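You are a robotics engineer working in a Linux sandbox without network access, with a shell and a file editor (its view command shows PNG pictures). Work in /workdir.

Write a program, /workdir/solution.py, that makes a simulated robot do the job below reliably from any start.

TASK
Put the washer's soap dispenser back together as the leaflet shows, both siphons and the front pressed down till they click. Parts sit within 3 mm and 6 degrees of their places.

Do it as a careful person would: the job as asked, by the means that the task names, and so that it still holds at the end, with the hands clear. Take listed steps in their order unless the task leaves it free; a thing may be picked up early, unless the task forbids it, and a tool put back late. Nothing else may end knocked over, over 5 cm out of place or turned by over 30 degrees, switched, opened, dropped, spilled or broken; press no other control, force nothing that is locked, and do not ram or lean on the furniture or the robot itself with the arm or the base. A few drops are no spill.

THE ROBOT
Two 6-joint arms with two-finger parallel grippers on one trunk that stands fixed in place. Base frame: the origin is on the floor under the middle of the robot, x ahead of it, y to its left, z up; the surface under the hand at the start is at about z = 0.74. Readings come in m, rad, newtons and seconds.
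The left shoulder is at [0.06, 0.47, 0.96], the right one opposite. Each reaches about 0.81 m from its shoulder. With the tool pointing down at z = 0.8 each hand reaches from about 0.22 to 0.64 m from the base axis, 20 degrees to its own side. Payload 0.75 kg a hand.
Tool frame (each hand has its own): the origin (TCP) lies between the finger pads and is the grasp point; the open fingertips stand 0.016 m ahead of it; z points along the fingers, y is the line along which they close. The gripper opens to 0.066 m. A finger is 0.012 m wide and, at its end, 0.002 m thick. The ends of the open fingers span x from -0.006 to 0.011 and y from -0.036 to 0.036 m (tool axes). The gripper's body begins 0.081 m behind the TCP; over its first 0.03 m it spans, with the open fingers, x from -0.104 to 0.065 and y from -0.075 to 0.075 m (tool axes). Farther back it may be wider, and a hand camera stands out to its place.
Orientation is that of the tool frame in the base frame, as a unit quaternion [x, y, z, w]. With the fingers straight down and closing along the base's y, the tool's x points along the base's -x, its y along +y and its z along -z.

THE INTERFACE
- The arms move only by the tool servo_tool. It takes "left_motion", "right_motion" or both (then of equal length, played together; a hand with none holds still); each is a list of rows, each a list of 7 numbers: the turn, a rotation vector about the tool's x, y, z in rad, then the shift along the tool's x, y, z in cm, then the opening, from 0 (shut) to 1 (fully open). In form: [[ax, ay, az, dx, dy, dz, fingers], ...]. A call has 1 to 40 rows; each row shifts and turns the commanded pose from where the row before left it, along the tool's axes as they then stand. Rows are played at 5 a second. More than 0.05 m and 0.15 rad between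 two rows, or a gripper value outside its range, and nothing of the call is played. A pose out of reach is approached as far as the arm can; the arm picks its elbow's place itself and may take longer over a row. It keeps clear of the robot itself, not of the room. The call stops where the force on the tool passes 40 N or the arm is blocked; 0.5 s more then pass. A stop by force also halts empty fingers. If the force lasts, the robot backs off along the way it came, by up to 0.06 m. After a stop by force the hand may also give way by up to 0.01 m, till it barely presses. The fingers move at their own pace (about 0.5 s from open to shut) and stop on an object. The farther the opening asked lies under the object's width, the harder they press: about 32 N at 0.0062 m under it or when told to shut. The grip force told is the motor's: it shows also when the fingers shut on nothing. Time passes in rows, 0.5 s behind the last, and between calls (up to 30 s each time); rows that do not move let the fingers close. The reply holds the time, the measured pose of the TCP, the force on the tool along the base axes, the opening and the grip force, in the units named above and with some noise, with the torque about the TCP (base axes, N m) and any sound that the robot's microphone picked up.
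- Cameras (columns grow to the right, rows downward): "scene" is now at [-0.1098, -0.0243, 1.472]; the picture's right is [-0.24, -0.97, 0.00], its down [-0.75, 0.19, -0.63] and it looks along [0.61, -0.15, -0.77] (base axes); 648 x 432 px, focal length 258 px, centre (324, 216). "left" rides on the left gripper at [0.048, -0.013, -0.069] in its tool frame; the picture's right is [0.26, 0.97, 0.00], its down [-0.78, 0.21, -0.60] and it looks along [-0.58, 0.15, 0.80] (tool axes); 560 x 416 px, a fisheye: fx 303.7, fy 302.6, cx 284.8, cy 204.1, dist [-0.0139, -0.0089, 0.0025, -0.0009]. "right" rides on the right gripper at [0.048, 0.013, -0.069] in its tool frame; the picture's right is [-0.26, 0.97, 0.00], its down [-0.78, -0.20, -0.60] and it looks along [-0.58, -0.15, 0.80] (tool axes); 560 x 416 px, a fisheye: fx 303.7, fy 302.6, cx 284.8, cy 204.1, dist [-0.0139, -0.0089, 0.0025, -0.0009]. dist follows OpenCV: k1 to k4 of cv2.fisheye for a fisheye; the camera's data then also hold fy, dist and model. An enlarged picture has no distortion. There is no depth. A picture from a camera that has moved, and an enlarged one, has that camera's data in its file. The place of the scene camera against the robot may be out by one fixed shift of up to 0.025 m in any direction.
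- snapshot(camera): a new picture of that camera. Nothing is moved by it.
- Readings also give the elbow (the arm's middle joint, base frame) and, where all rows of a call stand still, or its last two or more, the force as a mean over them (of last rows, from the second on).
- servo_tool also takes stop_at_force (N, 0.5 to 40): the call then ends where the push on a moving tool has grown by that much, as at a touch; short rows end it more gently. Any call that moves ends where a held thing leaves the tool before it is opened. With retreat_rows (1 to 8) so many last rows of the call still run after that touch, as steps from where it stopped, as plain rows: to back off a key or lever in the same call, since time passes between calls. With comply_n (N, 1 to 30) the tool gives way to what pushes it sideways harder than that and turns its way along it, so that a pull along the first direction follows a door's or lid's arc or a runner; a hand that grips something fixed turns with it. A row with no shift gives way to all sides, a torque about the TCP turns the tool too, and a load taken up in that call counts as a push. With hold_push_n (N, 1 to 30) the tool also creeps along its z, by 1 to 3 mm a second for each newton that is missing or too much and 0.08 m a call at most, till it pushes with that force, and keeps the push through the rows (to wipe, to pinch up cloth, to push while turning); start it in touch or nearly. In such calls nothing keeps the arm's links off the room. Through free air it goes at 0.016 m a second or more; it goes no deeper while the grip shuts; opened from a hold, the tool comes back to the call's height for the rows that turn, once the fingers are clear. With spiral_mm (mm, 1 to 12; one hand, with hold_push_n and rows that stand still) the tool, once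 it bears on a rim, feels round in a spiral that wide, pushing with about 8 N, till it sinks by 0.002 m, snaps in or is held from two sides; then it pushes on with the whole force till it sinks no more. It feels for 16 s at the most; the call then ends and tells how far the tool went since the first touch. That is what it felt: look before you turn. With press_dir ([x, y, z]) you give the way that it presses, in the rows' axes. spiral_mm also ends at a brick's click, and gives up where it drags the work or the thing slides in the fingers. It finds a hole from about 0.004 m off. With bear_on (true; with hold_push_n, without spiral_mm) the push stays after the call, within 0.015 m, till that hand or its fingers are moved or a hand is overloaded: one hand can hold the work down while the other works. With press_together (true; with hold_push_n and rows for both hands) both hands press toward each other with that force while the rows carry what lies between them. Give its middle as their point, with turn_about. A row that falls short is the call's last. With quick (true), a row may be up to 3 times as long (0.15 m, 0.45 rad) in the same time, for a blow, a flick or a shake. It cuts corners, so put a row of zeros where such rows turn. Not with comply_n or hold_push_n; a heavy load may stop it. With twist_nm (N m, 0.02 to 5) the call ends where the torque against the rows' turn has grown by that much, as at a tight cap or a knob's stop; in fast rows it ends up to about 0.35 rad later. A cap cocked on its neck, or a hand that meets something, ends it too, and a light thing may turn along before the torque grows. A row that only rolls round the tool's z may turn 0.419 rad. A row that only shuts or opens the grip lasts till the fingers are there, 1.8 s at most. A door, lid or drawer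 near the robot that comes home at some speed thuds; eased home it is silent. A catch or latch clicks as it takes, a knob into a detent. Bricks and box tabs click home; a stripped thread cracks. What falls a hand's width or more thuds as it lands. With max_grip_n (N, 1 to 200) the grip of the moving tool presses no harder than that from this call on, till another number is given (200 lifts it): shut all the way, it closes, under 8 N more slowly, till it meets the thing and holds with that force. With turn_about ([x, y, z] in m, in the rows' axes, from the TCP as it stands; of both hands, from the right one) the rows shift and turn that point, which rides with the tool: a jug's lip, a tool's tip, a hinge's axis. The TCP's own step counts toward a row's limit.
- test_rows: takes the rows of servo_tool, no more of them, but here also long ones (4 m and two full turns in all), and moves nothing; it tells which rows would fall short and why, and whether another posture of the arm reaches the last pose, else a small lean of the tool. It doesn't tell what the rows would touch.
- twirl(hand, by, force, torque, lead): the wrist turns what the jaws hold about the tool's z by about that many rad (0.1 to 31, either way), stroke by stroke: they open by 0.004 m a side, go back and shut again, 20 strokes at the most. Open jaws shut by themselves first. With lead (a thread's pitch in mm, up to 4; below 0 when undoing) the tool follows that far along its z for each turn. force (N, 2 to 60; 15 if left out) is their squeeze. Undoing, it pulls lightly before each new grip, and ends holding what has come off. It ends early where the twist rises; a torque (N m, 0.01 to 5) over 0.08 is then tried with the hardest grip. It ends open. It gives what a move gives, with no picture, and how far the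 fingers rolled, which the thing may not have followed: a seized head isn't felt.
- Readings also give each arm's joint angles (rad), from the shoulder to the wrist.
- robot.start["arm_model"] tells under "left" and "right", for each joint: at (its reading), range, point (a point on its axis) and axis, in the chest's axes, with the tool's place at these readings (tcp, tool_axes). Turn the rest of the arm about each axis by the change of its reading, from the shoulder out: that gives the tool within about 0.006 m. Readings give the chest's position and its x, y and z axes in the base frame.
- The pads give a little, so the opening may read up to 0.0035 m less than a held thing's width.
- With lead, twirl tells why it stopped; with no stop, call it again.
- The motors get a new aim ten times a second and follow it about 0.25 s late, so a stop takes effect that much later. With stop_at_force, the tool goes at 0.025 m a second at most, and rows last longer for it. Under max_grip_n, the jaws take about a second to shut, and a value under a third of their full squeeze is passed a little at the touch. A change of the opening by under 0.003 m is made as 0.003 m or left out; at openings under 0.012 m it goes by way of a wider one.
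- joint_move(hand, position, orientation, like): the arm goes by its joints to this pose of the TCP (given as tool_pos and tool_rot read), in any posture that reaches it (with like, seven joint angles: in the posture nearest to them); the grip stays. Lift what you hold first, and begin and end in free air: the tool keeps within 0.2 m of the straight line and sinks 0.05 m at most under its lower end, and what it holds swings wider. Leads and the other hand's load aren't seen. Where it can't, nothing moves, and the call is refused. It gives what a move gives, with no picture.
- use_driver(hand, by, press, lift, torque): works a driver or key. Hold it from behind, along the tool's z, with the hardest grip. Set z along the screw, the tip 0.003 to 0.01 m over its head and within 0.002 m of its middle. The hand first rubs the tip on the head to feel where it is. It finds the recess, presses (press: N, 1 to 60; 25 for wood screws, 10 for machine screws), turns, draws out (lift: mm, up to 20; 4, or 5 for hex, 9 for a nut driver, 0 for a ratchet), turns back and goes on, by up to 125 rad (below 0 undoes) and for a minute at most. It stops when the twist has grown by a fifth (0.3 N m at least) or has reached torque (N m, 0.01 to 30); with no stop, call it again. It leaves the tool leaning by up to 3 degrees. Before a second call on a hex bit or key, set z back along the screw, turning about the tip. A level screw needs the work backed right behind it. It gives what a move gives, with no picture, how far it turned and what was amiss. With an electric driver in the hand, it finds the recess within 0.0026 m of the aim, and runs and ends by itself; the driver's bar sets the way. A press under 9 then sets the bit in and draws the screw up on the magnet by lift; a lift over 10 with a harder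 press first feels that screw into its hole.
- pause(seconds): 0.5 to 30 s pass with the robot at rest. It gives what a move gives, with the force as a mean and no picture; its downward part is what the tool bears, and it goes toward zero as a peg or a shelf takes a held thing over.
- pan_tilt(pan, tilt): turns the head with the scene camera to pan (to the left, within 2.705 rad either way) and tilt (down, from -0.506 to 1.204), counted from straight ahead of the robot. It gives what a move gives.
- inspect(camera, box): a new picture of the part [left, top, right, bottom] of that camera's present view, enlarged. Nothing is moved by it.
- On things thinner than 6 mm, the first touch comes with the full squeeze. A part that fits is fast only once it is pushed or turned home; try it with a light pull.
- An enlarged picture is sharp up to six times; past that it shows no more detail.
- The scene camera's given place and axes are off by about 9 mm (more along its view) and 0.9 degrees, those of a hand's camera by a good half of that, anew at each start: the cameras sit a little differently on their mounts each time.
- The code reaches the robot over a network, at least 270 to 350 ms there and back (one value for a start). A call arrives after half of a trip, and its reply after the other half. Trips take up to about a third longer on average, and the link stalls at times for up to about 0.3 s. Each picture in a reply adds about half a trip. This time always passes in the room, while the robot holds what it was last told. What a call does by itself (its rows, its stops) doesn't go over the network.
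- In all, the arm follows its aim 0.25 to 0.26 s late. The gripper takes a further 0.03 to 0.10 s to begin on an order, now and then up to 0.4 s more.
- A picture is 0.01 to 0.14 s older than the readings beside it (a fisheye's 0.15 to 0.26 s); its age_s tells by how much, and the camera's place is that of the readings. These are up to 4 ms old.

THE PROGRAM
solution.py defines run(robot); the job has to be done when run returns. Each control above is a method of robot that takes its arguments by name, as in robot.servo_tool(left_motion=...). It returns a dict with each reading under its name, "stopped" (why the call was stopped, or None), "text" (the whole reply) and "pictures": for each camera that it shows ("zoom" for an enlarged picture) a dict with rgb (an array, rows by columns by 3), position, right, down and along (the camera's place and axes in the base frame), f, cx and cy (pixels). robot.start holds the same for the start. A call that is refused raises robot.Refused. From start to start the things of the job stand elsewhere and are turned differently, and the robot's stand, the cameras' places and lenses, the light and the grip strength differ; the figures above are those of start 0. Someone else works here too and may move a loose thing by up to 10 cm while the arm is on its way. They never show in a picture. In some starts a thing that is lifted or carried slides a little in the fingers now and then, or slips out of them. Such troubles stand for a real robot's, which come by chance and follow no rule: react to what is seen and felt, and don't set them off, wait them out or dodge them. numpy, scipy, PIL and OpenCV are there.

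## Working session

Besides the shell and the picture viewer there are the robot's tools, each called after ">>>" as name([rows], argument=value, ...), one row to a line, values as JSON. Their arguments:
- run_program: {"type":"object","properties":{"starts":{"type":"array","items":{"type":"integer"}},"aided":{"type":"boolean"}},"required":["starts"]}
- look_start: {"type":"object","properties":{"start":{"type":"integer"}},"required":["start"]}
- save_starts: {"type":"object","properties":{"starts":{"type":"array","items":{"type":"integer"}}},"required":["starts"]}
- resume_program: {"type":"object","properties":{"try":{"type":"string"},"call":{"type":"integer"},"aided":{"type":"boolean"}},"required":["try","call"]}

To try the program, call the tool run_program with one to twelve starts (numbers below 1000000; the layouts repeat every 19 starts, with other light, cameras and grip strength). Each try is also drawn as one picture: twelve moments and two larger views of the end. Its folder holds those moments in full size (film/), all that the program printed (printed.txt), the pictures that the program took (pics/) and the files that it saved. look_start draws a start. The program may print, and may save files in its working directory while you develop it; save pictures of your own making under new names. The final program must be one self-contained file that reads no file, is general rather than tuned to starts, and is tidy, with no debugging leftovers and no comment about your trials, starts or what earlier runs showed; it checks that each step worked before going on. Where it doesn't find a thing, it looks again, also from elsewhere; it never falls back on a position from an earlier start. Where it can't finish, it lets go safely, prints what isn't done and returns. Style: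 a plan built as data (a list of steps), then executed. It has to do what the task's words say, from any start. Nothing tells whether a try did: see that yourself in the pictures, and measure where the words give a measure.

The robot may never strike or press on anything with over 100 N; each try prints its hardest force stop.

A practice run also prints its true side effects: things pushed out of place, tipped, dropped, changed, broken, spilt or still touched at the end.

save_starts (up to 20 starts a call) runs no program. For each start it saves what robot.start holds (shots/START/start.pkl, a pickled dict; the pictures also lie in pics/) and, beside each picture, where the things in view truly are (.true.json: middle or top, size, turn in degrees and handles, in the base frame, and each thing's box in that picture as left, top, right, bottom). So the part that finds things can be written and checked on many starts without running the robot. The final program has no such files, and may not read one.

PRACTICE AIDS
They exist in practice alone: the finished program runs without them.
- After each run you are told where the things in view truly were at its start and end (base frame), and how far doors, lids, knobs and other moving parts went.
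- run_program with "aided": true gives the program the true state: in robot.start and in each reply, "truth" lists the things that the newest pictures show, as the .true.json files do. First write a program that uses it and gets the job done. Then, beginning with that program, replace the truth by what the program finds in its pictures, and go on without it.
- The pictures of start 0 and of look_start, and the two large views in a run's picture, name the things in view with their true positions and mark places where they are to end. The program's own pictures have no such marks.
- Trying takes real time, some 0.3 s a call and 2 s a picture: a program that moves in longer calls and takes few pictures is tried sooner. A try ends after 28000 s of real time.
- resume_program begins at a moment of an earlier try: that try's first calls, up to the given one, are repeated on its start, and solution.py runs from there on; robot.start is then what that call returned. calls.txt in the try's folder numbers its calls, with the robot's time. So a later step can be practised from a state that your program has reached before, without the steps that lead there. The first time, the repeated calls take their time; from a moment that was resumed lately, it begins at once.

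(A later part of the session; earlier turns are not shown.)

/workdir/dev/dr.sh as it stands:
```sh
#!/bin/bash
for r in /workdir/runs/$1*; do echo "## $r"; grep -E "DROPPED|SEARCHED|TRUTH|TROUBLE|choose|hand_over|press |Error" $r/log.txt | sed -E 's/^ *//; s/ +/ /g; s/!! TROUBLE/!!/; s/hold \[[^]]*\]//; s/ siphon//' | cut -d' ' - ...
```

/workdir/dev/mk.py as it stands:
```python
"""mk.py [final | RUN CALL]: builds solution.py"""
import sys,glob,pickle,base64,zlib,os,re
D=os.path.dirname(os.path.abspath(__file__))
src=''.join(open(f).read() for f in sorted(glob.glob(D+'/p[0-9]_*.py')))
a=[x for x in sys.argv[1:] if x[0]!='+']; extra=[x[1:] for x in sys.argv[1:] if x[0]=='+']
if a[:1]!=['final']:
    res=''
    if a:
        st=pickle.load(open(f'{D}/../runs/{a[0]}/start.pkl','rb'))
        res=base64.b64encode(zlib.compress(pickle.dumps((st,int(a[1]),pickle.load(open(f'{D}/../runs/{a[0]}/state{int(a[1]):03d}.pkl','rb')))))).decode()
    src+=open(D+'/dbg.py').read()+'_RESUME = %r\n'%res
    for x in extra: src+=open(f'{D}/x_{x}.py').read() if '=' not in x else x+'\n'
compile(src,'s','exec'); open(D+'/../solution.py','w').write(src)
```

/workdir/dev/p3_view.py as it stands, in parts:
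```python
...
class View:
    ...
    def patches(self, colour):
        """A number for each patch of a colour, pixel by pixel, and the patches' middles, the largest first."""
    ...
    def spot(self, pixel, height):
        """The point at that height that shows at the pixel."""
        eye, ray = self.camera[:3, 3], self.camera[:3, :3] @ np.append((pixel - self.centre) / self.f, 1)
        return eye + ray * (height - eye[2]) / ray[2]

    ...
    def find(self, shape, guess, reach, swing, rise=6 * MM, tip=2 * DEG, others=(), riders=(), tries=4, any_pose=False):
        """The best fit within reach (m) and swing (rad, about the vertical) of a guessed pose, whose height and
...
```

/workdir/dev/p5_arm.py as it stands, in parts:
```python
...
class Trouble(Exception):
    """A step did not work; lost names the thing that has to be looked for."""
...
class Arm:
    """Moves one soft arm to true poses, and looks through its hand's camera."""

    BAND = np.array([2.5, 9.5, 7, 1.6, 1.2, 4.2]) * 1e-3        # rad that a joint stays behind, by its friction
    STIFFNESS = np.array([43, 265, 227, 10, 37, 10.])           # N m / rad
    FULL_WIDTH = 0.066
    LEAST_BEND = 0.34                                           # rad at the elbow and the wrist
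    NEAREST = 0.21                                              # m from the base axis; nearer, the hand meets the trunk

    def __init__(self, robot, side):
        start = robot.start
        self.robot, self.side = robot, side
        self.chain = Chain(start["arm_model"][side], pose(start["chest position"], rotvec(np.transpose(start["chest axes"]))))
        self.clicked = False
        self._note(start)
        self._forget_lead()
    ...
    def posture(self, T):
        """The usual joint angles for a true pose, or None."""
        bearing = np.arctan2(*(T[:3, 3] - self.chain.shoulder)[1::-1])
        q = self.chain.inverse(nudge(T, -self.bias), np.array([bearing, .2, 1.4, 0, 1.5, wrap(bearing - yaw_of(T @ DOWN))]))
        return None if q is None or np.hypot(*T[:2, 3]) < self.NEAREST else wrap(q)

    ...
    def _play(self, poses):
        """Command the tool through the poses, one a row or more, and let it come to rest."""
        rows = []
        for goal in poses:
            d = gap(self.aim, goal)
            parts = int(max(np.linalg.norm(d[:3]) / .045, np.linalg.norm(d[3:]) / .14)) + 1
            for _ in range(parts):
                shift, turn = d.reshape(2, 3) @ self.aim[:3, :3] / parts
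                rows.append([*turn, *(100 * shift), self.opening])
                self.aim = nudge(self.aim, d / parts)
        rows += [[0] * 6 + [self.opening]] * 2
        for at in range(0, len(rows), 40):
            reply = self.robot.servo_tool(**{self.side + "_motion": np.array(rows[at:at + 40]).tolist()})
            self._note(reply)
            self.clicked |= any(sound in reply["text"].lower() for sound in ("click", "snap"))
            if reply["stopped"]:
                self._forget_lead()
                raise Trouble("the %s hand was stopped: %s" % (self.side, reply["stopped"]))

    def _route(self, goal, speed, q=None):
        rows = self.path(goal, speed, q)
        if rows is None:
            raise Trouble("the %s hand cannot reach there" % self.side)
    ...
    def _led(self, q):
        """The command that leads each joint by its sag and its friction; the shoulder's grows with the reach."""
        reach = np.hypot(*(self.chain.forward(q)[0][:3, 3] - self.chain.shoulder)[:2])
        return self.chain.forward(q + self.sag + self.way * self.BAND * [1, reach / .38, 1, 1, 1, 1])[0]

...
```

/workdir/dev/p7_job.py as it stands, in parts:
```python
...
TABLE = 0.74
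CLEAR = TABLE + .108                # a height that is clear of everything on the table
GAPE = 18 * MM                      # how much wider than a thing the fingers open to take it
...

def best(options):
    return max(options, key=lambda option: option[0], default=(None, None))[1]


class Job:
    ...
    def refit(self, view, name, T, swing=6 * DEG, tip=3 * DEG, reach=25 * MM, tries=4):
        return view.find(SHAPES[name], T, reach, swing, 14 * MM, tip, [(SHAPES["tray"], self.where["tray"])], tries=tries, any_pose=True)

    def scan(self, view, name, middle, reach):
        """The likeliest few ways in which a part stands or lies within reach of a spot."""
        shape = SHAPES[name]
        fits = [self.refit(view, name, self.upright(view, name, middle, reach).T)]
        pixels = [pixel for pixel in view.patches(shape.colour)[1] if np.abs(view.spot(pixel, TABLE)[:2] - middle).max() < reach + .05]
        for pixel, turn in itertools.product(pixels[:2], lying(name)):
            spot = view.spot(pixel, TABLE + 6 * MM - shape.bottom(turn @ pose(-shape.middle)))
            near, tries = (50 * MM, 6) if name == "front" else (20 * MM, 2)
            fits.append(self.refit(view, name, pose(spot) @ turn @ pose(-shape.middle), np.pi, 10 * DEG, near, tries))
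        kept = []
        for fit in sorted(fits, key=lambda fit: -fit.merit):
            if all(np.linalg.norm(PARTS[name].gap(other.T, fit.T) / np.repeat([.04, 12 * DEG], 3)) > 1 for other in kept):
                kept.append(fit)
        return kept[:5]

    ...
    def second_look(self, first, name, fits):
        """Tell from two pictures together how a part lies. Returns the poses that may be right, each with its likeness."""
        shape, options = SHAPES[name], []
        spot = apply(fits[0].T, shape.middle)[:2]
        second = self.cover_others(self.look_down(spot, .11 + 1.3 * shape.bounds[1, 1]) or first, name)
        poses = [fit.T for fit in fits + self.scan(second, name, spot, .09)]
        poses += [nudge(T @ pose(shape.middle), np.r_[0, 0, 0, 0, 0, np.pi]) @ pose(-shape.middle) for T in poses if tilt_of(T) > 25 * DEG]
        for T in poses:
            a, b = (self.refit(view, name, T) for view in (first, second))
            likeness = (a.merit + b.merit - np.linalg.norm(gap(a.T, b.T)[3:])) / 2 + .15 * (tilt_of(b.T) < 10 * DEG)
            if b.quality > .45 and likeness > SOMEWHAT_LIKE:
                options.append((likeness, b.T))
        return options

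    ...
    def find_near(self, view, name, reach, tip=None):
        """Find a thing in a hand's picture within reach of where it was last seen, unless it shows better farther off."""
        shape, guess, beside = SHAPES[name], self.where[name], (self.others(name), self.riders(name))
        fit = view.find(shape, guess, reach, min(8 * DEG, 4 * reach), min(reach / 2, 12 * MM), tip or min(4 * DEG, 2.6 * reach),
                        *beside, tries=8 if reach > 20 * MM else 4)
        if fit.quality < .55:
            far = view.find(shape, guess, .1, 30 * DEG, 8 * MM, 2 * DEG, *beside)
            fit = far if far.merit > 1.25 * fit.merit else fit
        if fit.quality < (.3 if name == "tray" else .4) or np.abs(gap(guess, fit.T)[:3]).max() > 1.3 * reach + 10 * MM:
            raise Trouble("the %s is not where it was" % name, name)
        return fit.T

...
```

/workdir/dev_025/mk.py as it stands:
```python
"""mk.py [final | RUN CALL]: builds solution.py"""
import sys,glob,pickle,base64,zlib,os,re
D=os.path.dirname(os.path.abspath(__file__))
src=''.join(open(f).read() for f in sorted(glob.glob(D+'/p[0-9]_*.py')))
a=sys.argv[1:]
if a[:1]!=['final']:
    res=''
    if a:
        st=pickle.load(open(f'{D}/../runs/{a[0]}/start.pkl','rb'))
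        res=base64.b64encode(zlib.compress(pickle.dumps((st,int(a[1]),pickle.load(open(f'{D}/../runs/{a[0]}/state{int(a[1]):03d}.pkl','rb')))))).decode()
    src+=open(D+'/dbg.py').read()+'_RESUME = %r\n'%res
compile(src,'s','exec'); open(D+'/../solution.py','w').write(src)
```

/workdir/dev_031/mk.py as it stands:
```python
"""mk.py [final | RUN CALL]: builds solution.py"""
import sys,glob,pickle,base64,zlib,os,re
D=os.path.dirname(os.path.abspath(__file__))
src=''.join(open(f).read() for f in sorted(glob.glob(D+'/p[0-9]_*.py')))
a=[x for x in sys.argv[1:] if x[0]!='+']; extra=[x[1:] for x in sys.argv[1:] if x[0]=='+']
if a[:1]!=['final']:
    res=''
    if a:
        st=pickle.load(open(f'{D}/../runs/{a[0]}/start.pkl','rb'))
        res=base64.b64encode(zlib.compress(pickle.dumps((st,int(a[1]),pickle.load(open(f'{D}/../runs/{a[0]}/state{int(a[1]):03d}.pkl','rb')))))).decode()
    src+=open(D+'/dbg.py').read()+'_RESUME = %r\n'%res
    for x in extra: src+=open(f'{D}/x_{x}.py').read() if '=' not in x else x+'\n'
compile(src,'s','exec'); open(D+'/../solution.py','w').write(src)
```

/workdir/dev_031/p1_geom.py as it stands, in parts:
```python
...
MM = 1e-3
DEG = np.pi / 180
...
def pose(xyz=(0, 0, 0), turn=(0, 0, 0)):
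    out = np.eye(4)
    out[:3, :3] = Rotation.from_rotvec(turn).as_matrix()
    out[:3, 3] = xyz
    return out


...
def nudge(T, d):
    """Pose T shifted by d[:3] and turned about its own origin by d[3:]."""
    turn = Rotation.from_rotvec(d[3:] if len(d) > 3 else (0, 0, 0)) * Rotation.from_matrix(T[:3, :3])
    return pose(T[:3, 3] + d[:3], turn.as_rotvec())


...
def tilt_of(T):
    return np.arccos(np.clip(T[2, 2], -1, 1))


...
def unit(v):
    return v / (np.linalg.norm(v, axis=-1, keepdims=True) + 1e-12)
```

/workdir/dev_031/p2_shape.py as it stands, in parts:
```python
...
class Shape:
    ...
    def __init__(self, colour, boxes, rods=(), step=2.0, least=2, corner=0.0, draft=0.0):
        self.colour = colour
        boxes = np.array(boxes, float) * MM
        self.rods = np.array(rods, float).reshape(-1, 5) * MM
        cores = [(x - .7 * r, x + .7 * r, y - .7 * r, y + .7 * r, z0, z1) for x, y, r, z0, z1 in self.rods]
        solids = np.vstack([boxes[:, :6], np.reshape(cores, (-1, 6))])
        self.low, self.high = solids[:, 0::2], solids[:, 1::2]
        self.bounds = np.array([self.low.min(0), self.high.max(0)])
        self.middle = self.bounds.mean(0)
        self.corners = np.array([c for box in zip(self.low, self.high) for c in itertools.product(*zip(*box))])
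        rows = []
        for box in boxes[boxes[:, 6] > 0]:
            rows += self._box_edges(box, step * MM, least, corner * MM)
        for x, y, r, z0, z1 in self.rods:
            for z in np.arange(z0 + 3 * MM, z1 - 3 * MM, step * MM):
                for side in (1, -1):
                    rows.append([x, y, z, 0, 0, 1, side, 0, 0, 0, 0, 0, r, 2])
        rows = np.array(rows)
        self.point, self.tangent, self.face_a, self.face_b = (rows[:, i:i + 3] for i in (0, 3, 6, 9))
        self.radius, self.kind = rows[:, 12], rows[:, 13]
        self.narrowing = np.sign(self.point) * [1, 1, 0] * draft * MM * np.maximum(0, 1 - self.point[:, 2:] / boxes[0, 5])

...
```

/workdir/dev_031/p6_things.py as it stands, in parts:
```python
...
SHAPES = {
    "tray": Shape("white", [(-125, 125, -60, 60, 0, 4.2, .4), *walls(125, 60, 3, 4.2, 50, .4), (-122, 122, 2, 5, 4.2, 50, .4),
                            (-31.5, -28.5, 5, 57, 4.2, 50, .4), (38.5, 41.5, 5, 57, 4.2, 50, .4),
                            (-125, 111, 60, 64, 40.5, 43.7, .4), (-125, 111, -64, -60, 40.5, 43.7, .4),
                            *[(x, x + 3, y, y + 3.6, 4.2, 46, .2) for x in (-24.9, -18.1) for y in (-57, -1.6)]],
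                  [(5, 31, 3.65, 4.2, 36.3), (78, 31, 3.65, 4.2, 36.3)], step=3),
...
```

```bash
cd /workdir; dev/dr.sh 033 | head -230
```

```text
## /workdir/runs/033_start11
36 !! the insert is not where it was
72 SEARCHED (400.6 -140.1 775.5) yaw -152.7 tilt 3.3
73 TRUTH insert [ 399. -133. 778.] -153.0 0
73 choose right tab True thick 6.0  tool (401.7 -139.1 802.3) yaw -62.2 tilt 21.5
100 press clicked False after 2
142 SEARCHED (205.1 -278.5 754.2) yaw 164.7 tilt 138.7
143 TRUTH bleach [ 199. -275. 763.] -14.0 138
143 choose right tab False thick 14.0  tool (203.0 -286.2 777.0) yaw 76.2 tilt 6.7
148 !! something is under the right hand
170 SEARCHED (206.3 -279.2 751.7) yaw 163.6 tilt 138.6
171 choose right tab False thick 14.0  tool (202.3 -293.7 775.3) yaw -103.6 tilt 6.7
198 SEARCHED (206.0 -279.1 751.9) yaw 73.1 tilt 138.6
199 choose right tab False thick 14.0  tool (205.4 -280.1 767.6) yaw 75.9 tilt 18.6
226 SEARCHED (205.9 -279.3 752.6) yaw 164.3 tilt 138.3
227 choose right tab False thick 14.0  tool (203.8 -286.9 770.5) yaw -103.3 tilt 18.4
261 SEARCHED (206.2 -280.2 762.5) yaw 163.9 tilt 138.4
262 !! the right hand cannot reach there
264 choose right tab True thick 6.0  tool (395.7 -227.3 800.8) yaw 91.1 tilt 14.9
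268 !! the softener is not where it was
325 SEARCHED (396.0 -228.4 772.2) yaw 91.0 tilt 0.6
326 TRUTH softener [ 389. -225. 774.] -90.0 0
326 !! the softener is not in sight
420 TRUTH softener [ 389. -227. 774.] -90.0 0
429 TRUTH softener [ 389. -235. 774.] -89.0 0
429 !! the right hand was stopped: stopped in row 2 (right hand): the force on the tool passed its limit at 40
462 choose right tab True thick 27.6  tool (348.8 -308.0 806.0) yaw -90.8 tilt 25.4
486 SEARCHED (436.0 -192.6 747.3) yaw -47.6 tilt 89.2
487 TRUTH divider [ 435. -190. 749.] -49.0 88
487 choose right tab False thick 58.0  tool (427.5 -183.2 759.7) yaw 132.3 tilt 5.2
519 hand_over done
534 press clicked False after 2
562 SEARCHED (319.1 -149.4 755.0) yaw -108.7 tilt 90.0
563 TRUTH front [ 314. -145. 759.] -111.0 90
563 choose None
563 !! no hand can take the front where it lies
568 SEARCHED (319.2 -149.4 755.5) yaw 74.2 tilt 89.7
574 SEARCHED (319.5 -149.8 755.7) yaw -106.9 tilt 90.2
580 SEARCHED (319.1 -149.5 755.1) yaw -108.9 tilt 90.3
586 SEARCHED (319.8 -149.7 755.7) yaw -106.7 tilt 90.1
## /workdir/runs/033_start14
36 !! the insert is not where it was
77 SEARCHED (454.3 -58.6 774.3) yaw 97.0 tilt 8.4
78 TRUTH insert [452. -68. 776.] 94.0 10
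78 choose right tab True thick 6.0  tool (458.3 -59.3 800.9) yaw 6.6 tilt 12.3
104 press clicked False after 2
135 SEARCHED (393.3 -110.1 768.2) yaw -44.9 tilt 137.5
136 TRUTH bleach [ 396. -114. 769.] -49.0 138
136 choose right tab False thick 14.0  tool (404.4 -99.3 791.4) yaw 43.4 tilt 5.5
167 hand_over done
168 !! the left hand was stopped: stopped in row 10 (left hand): the held thing left the tool; the commanded p
177 SEARCHED (442.2 -363.5 764.6) yaw 116.9 tilt 118.4
178 TRUTH bleach [ 441. -361. 771.] -115.0 117
178 choose right tab False thick 14.0  tool (446.9 -388.1 778.5) yaw -92.2 tilt 39.0
237 press clicked True after 6
264 SEARCHED (431.9 -199.9 764.2) yaw 147.3 tilt 66.5
265 TRUTH softener [ 433. -203. 764.] -45.0 67
265 choose right tab False thick 14.0  tool (416.5 -217.6 763.9) yaw -132.7 tilt 21.8
269 choose right tab False thick 14.0  tool (415.6 -222.7 762.6) yaw -134.8 tilt 17.8
325 press clicked True after 8
346 !! the right hand cannot reach there
433 SEARCHED (639.7 -168.9 760.9) yaw 7.5 tilt 90.0
434 TRUTH front [219. -38. 783.] -163.0 15
434 choose None
434 !! no hand can take the front where it lies
482 SEARCHED (640.1 -168.6 759.2) yaw 7.1 tilt 88.0
531 SEARCHED (639.0 -168.0 763.4) yaw 8.1 tilt 90.4
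580 SEARCHED (638.9 -167.1 763.5) yaw 8.2 tilt 90.6
581 TRUTH front [218. -38. 783.] -164.0 16
629 SEARCHED (639.9 -169.0 759.5) yaw 7.8 tilt 88.3
## /workdir/runs/033_start8
54 SEARCHED (333.3 -44.7 773.6) yaw 178.8 tilt 2.6
55 TRUTH insert [336. -52. 772.] 3.0 0
55 choose right tab True thick 6.0  tool (334.3 -46.3 800.1) yaw -90.9 tilt 13.9
92 press clicked False after 2
120 SEARCHED (343.6 -53.9 760.5) yaw -8.9 tilt 115.0
121 TRUTH bleach [356. -60. 759.] 175.0 64
121 choose right tab False thick 14.0  tool (336.4 -52.8 774.4) yaw -8.3 tilt 5.0
134 !! the right hand has missed the bleach
142 SEARCHED (343.7 -53.7 760.4) yaw 81.0 tilt 114.9
143 choose right tab False thick 14.0  tool (336.5 -52.5 774.3) yaw -8.4 tilt 5.1
172 SEARCHED (343.8 -52.2 761.1) yaw -9.7 tilt 114.9
173 TRUTH bleach [356. -59. 759.] 174.0 64
173 choose right tab False thick 14.0  tool (322.5 -48.7 777.8) yaw 171.0 tilt 5.1
202 SEARCHED (344.7 -51.4 760.9) yaw -10.5 tilt 115.0
203 TRUTH bleach [357. -58. 759.] 174.0 64
203 choose right tab False thick 14.0  tool (332.5 -49.3 774.9) yaw 170.4 tilt 7.0
216 !! the bleach is not where it was
224 SEARCHED (344.6 -51.4 761.5) yaw -10.5 tilt 115.0
225 choose right tab False thick 14.0  tool (333.8 -49.4 776.9) yaw -9.6 tilt 19.0
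240 choose right tab True thick 6.0  tool (416.4 -230.3 804.4) yaw 155.5 tilt 14.0
268 SEARCHED (240.2 -120.5 755.8) yaw 165.3 tilt 63.3
269 TRUTH softener [ 239. -125. 759.] 169.0 64
269 choose None
269 !! no hand can take the softener where it lies
274 SEARCHED (240.2 -120.6 756.2) yaw 165.1 tilt 63.2
280 SEARCHED (240.2 -120.6 755.6) yaw 165.4 tilt 63.2
286 SEARCHED (240.1 -120.4 756.0) yaw 165.1 tilt 63.1
292 SEARCHED (240.0 -120.6 755.8) yaw 165.3 tilt 63.2
293 choose right tab True thick 27.6  tool (397.1 -342.4 806.1) yaw -91.5 tilt 35.8
318 SEARCHED (434.8 7.1 771.4) yaw -4.1 tilt 142.4
319 TRUTH divider [394. 12. 795.] 2.0 162
319 choose right tab False thick 58.0  tool (423.9 8.3 796.8) yaw -14.0 tilt 13.9
322 choose right tab False thick 58.0  tool (415.6 -4.7 792.1) yaw -8.3 tilt 7.0
342 !! the right hand has not got round the divider
344 choose right tab False thick 58.0  tool (421.1 10.8 791.8) yaw -13.1 tilt 13.8
362 !! the divider is not where it was
369 SEARCHED (424.4 17.7 771.2) yaw 18.4 tilt 147.7
370 TRUTH divider [394. 18. 795.] 2.0 162
370 choose right tab False thick 58.0  tool (409.0 16.3 796.5) yaw 172.4 tilt 10.5
374 choose right tab False thick 58.0  tool (383.5 14.1 803.5) yaw -175.2 tilt 7.5
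431 SEARCHED (428.9 24.1 761.7) yaw 44.1 tilt 148.5
432 TRUTH divider [394. 17. 795.] 2.0 162
432 choose right tab False thick 58.0  tool (414.6 19.1 787.2) yaw 175.9 tilt 13.9
436 choose right tab False thick 58.0  tool (376.2 29.8 797.3) yaw -174.6 tilt 7.7
490 SEARCHED (423.1 12.8 766.7) yaw 79.4 tilt 141.6
491 choose right tab False thick 58.0  tool (417.8 1.9 790.3) yaw 4.6 tilt 24.8
495 choose right tab True thick 18.0  tool (393.8 -418.0 821.7) yaw 0.0 tilt 0.7
525 SEARCHED (330.9 -320.6 754.9) yaw -102.5 tilt 90.7
526 TRUTH front [ 324. -323. 766.] 1.0 90
526 !! no hand can take the front where it lies
531 SEARCHED (331.2 -320.3 755.8) yaw 96.0 tilt 88.3
537 SEARCHED (330.9 -320.3 756.0) yaw 96.0 tilt 88.3
543 SEARCHED (331.0 -320.3 755.8) yaw 96.0 tilt 88.3
549 SEARCHED (330.9 -320.5 755.9) yaw 95.9 tilt 88.2
## /workdir/runs/033_start9
55 SEARCHED (462.2 21.7 809.8) yaw -166.9 tilt 57.4
56 TRUTH insert [458. 18. 815.] 29.0 56
56 choose right tab False thick 40.0  tool (495.6 8.5 837.3) yaw 32.3 tilt 41.6
91 hand_over done
109 press clicked False after 2
137 SEARCHED (430.6 -56.0 758.6) yaw -81.4 tilt 138.5
138 TRUTH bleach [427. -57. 763.] -79.0 138
138 choose right tab False thick 14.0  tool (435.2 -55.3 776.2) yaw -173.4 tilt 5.5
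150 !! the right hand has not got round the bleach
153 choose right tab False thick 14.0  tool (442.3 -52.6 782.6) yaw 7.0 tilt 5.6
208 press clicked True after 8
234 SEARCHED (379.5 -200.7 763.0) yaw 125.5 tilt 56.8
235 TRUTH softener [ 376. -200. 768.] 129.0 55
235 choose right tab True thick 6.0  tool (366.2 -182.2 780.7) yaw 125.6 tilt 21.8
273 press clicked True after 7
302 SEARCHED (314.5 -331.4 750.4) yaw -19.9 tilt 90.3
303 TRUTH divider [ 316. -323. 749.] -24.0 88
303 choose right tab False thick 58.0  tool (301.8 -325.9 763.9) yaw -26.0 tilt 19.6
306 choose right tab False thick 58.0  tool (295.5 -324.8 758.9) yaw -26.7 tilt 7.1
329 !! the divider is not where it was
386 choose right tab True thick 18.0  tool (376.3 -410.1 818.9) yaw 0.2 tilt 0.4
452 SEARCHED (663.4 -47.7 758.6) yaw -10.0 tilt 82.4
453 TRUTH front [195. -43. 780.] 1.0 180
453 choose None
453 !! no hand can take the front where it lies
501 SEARCHED (663.3 -47.4 760.2) yaw -9.6 tilt 82.6
546 SEARCHED (673.1 10.1 755.5) yaw -9.5 tilt 88.3
591 SEARCHED (661.5 -51.3 772.0) yaw -9.6 tilt 85.8
636 SEARCHED (670.2 7.0 763.4) yaw -8.5 tilt 86.2
```

```bash
cd /workdir/dev; python3 - <<'E'
import re
def sub(f,a,b):
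    s=open(f).read(); assert s.count(a)==1,(f,a,s.count(a)); open(f,'w').write(s.replace(a,b))
sub('p5_arm.py','''                raise Trouble("the %s hand was stopped: %s" % (self.side, reply["stopped"]))
''','''                raise Trouble("the %s hand was stopped: %s" % (self.side, reply["stopped"]))
            if "out of reach" in reply["text"]:
                self.aim, self.goal = self._led(self.q), self.q
                raise Trouble("the %s hand has fallen short" % self.side)
''')
sub('p5_arm.py','''    NEAREST = 0.21                                              # m from the base axis; nearer, the hand meets the trunk''',
'''    NEAREST = 0.215                                             # m ahead; nearer, the hand meets the trunk''')
sub('p5_arm.py','''q is None or np.hypot(*T[:2, 3]) < self.NEAREST else''','''q is None or T[0, 3] < self.NEAREST else''')
sub('p2_shape.py','''        self.middle = self.bounds.mean(0)
''','''        self.middle = self.bounds.mean(0)
        self.bulk = (self.low + self.high)[(self.high - self.low).prod(1).argmax()] / 2
''')
sub('p7_job.py','''CLEAR = TABLE + .108 ''','''FARTHEST = .6                       # how far ahead a part may be looked for; beyond lies the leaflet
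CLEAR = TABLE + .108 ''')
sub('p7_job.py','''        return view.find(SHAPES[name], T, reach, swing, 14 * MM, tip, [(SHAPES["tray"], self.where["tray"])], tries=tries, any_pose=True)
''','''        """The best fit near a pose, marked down where the part cannot be."""
        shape, tray = SHAPES[name], self.where["tray"]
        fit = view.find(shape, T, reach, swing, 14 * MM, tip, [(SHAPES["tray"], tray)], tries=tries, any_pose=True)
        return fit._replace(merit=fit.merit - 2 * (fit.T[0, 3] > FARTHEST))
''')
sub('p7_job.py','''        pixels = [pixel for pixel in view.patches(shape.colour)[1] if np.abs(view.spot(pixel, TABLE)[:2] - middle).max() < reach + .05]
''','''        spots = [(pixel, view.spot(pixel, TABLE)[:2]) for pixel in view.patches(shape.colour)[1]]
        pixels = [pixel for pixel, spot in spots if np.abs(spot - middle).max() < reach + .05 and spot[0] < FARTHEST]
''')
sub('p7_job.py','''        poses += [nudge(T @ pose(shape.middle), np.r_[0, 0, 0, 0, 0, np.pi]) @ pose(-shape.middle) for T in poses if tilt_of(T) > 25 * DEG]
''','''        poses += [twin for T in poses if tilt_of(T) > 25 * DEG for twin in lookalikes(shape, T)]
''')
sub('p7_job.py','''def best(options):''','''def lookalikes(shape, T):
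    """Poses in which a toppled part looks much the same: turned round on the spot, or with its bulk kept in place."""
    yield nudge(T @ pose(shape.middle), np.r_[0, 0, 0, 0, 0, np.pi]) @ pose(-shape.middle)
    for turn in ((np.pi, 0, 0), (0, 0, np.pi / 2), np.pi * unit(np.array([1., 1, 0]))):
        yield T @ pose(shape.bulk, turn) @ pose(-shape.bulk)


def best(options):''')
sub('p7_job.py','''        if fit.quality < (.3 if name == "tray" else .4) or''','''        if fit.quality < (.3 if name in ("tray", self.load) else .4) or''')
E
cat t38.py; grep -n "find\b.*divider\|TRUTH\|second_look" ../runs/033_start8/log.txt | sed -n 1,200p | grep -A30 "^[0-9]*:31[0-9] " | cut -c1-140 | head -30
```

```text
from lib import *
import time
ims=[]
def test(run,n,spot,reach,reset=False):
    V=views(run); v=V[n][0]
    st=[pickle.load(open(f,'rb')) for f in sorted(glob.glob(f'/workdir/runs/{run}/state*.pkl')) if int(f[-7:-4])<=n+1][-1][2]
    if reset: v.hidden=(v.rgb.max(2)==0).astype('u1')
    job=object.__new__(Job); job.where=st['where']; job.seated=st['seated']; t=time.time()
    fits=job.scan(job.cover_others(v,'front'),'front',spot,reach)
    print(run,n,' '.join('m%.2f q%.2f t%.0f (%.0f %.0f);'%(f.merit,f.quality,tilt_of(f.T)/DEG,*apply(f.T,SHAPES['front'].middle)[:2]*1e3) for f in fits[:3]),'%.0fs'%(time.time()-t),flush=True)
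    im=draw(v,[(SHAPES['front'],inv(v.camera)@fits[0].T)],txt=run); im[v.patches('white')[0]>0,0]=0; im[v.hidden>0]//=2
    ims.append(cv2.resize(im,None,fx=400/im.shape[1],fy=400/im.shape[1],interpolation=cv2.INTER_AREA))
for a in [('032_start2',402,(.3,-.15),.2),('032_start2',405,(.3,-.15),.2),('032_start3',326,(.3,-.15),.2),('032_start3',329,(.3,-.2),.2),('032_start5',563,(.3,-.15),.2),('032_start5',572,(.36,-.25),.09),('032_start7',367,(.3,-.15),.2),('032_start7',370,(.4,-.18),.09),('032_start7',340,(.4,-.3),.15),('032_start7',343,(.43,-.36),.09)]: test(*a)
for s in (21,22,23,24,25,26):
    run='031_start%d'%s; V=views(run); n=[k for k in V if V[k][0].tag=='survey'][-1]; test(run,n,(.4,-.33),.15,True)
sheet(ims,'/tmp/a.jpg',4)
440:314  1028   find divider q0.78 m2.40 (413.0 7.9 805.7) yaw 130.1 tilt 164.4 scan 6.9s
441:314  1028   find divider q0.68 m2.02 (411.8 9.3 807.8) yaw 47.2 tilt 163.8 scan 6.9s
442:314  1028   find divider q0.72 m1.88 (386.5 17.3 795.7) yaw 4.5 tilt 143.1 scan 6.9s
447:318  1052   find divider q0.77 m2.70 (416.8 -19.5 784.2) yaw 110.1 tilt 109.2 scan 7.5s
448:318  1052   find divider q0.75 m2.69 (415.3 12.0 797.7) yaw -31.6 tilt 142.2 scan 7.5s
449:318  1052   find divider q0.68 m2.41 (428.0 25.7 787.6) yaw 46.6 tilt 117.7 scan 7.5s
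450:318  1052   second_look 2.19 t142 2.09 t142 1.97 t109 1.75 t118 1.74 t164 1.67 t93 1.56 t165 1.50 t52
452:319  1052   TRUTH divider [394.  12. 795.] 2.0 162
457:322  1074   find divider q0.93 m5.5 (407.2 -3.6 793.4) yaw 12.8 tilt 151.0 d [ -8.4 -13.9  -3.4] mm [3.8 8.4 6.2] deg 0.2s
461:325  1081   find divider q0.88 m4.8 (407.5 18.4 793.2) yaw 11.3 tilt 154.5 d [ 0.3 22.  -0.2] mm [-0.9  3.4  1.9] deg 0.2s
464:331  1096   find divider q0.83 m4.0 (406.5 15.2 793.0) yaw 9.5 tilt 154.5 d [-1.  -3.1 -0.2] mm [ 0.  0. -2.] deg 0.1s
466:337  1112   find divider q0.86 m4.2 (407.8 14.1 792.3) yaw 9.0 tilt 154.5 d [ 1.3 -1.2 -0.7] mm [-0.   0.  -0.4] deg 0.1s
468:340  1119   find divider q0.83 m4.0 (406.9 14.9 793.2) yaw 9.6 tilt 154.5 d [-1.   0.8  0.9] mm [ 0.  -0.   0.3] deg 0.1s
470:342  1123   find divider q0.43 m1.9 (414.8 12.2 793.1) yaw 5.5 tilt 154.5 d [ 8.  -2.7 -0.1] mm [ 0.  -0.  -4.1] deg 0.1s
471:342  1123   find divider q0.40 m1.8 (420.2 14.4 795.1) yaw 4.2 tilt 154.6 d [13.4 -0.5  1.9] mm [ 0.1  0.  -5.7] deg 0.6s
480:347  1146   find divider q0.76 m5.0 (408.4 3.2 794.4) yaw 16.8 tilt 153.9 d [-6.5 -8.9  1.3] mm [ 1.6 -0.6  4.4] deg 0.2s
483:353  1161   find divider q0.42 m2.1 (425.8 8.8 796.0) yaw 12.0 tilt 153.9 d [17.4  5.6  1.6] mm [ 0.5  0.  -6.7] deg 0.1s
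484:353  1161   find divider q0.25 m0.5 (420.6 7.9 794.0) yaw -13.6 tilt 154.1 d [12.3  4.7 -0.4] mm [  0.1   0.2 -30.6] deg 0.5s
486:359  1177   find divider q0.45 m2.3 (408.5 6.9 795.7) yaw 17.0 tilt 153.7 d [-17.3  -1.9  -0.3] mm [-0.2 -0.3  6. ] deg 0.1s
487:359  1177   find divider q0.20 m0.0 (397.2 -58.5 796.0) yaw 18.1 tilt 153.8 d [-28.6 -67.3   0. ] mm [-0.  -0.1  6.2] deg 0.4s
489:362  1185   find divider q0.28 m0.7 (424.5 15.1 795.6) yaw 18.7 tilt 153.7 d [16.1  8.2 -0.1] mm [-0.1  0.   2.1] deg 0.1s
490:362  1185   find divider q0.20 m0.0 (415.2 7.2 796.7) yaw -8.7 tilt 153.5 d [6.8 0.2 1. ] mm [ -0.1  -0.1 -25.4] deg 0.5s
496:365  1195   find divider q0.80 m2.35 (416.5 15.1 800.6) yaw 15.2 tilt 143.7 scan 5.9s
497:365  1195   find divider q0.63 m1.83 (418.1 -19.6 788.5) yaw 107.8 tilt 116.1 scan 5.9s
498:365  1195   find divider q0.65 m1.70 (431.3 -1.7 776.3) yaw 134.0 tilt 88.6 scan 5.9s
503:369  1218   find divider q0.46 m2.31 (409.3 17.7 795.8) yaw 18.9 tilt 150.2 scan 7.6s
504:369  1218   find divider q0.30 m1.95 (405.4 -0.4 796.0) yaw 93.4 tilt 134.5 scan 7.6s
505:369  1218   find divider q0.53 m1.88 (418.0 36.2 787.5) yaw 35.8 tilt 115.7 scan 7.6s
506:369  1218   second_look 2.15 t148 2.07 t134 2.00 t150 1.94 t115 1.91 t140 1.82 t118 1.79 t115
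508:370  1218   TRUTH divider [394.  18. 795.] 2.0 162
```

```bash
cd /workdir/dev; python3 - <<'E'
s=open('p7_job.py').read()
a='''        shape, tray = SHAPES[name], self.where["tray"]
        fit = view.find(shape, T, reach, swing, 14 * MM, tip, [(SHAPES["tray"], tray)], tries=tries, any_pose=True)
'''
b='''        fit = view.find(SHAPES[name], T, reach, swing, 14 * MM, tip, [(SHAPES["tray"], self.where["tray"])], tries=tries, any_pose=True)
'''
assert a in s
open('p7_job.py','w').write(s.replace(a,b))
E
python3 mk.py
```

```text
(no output)
```

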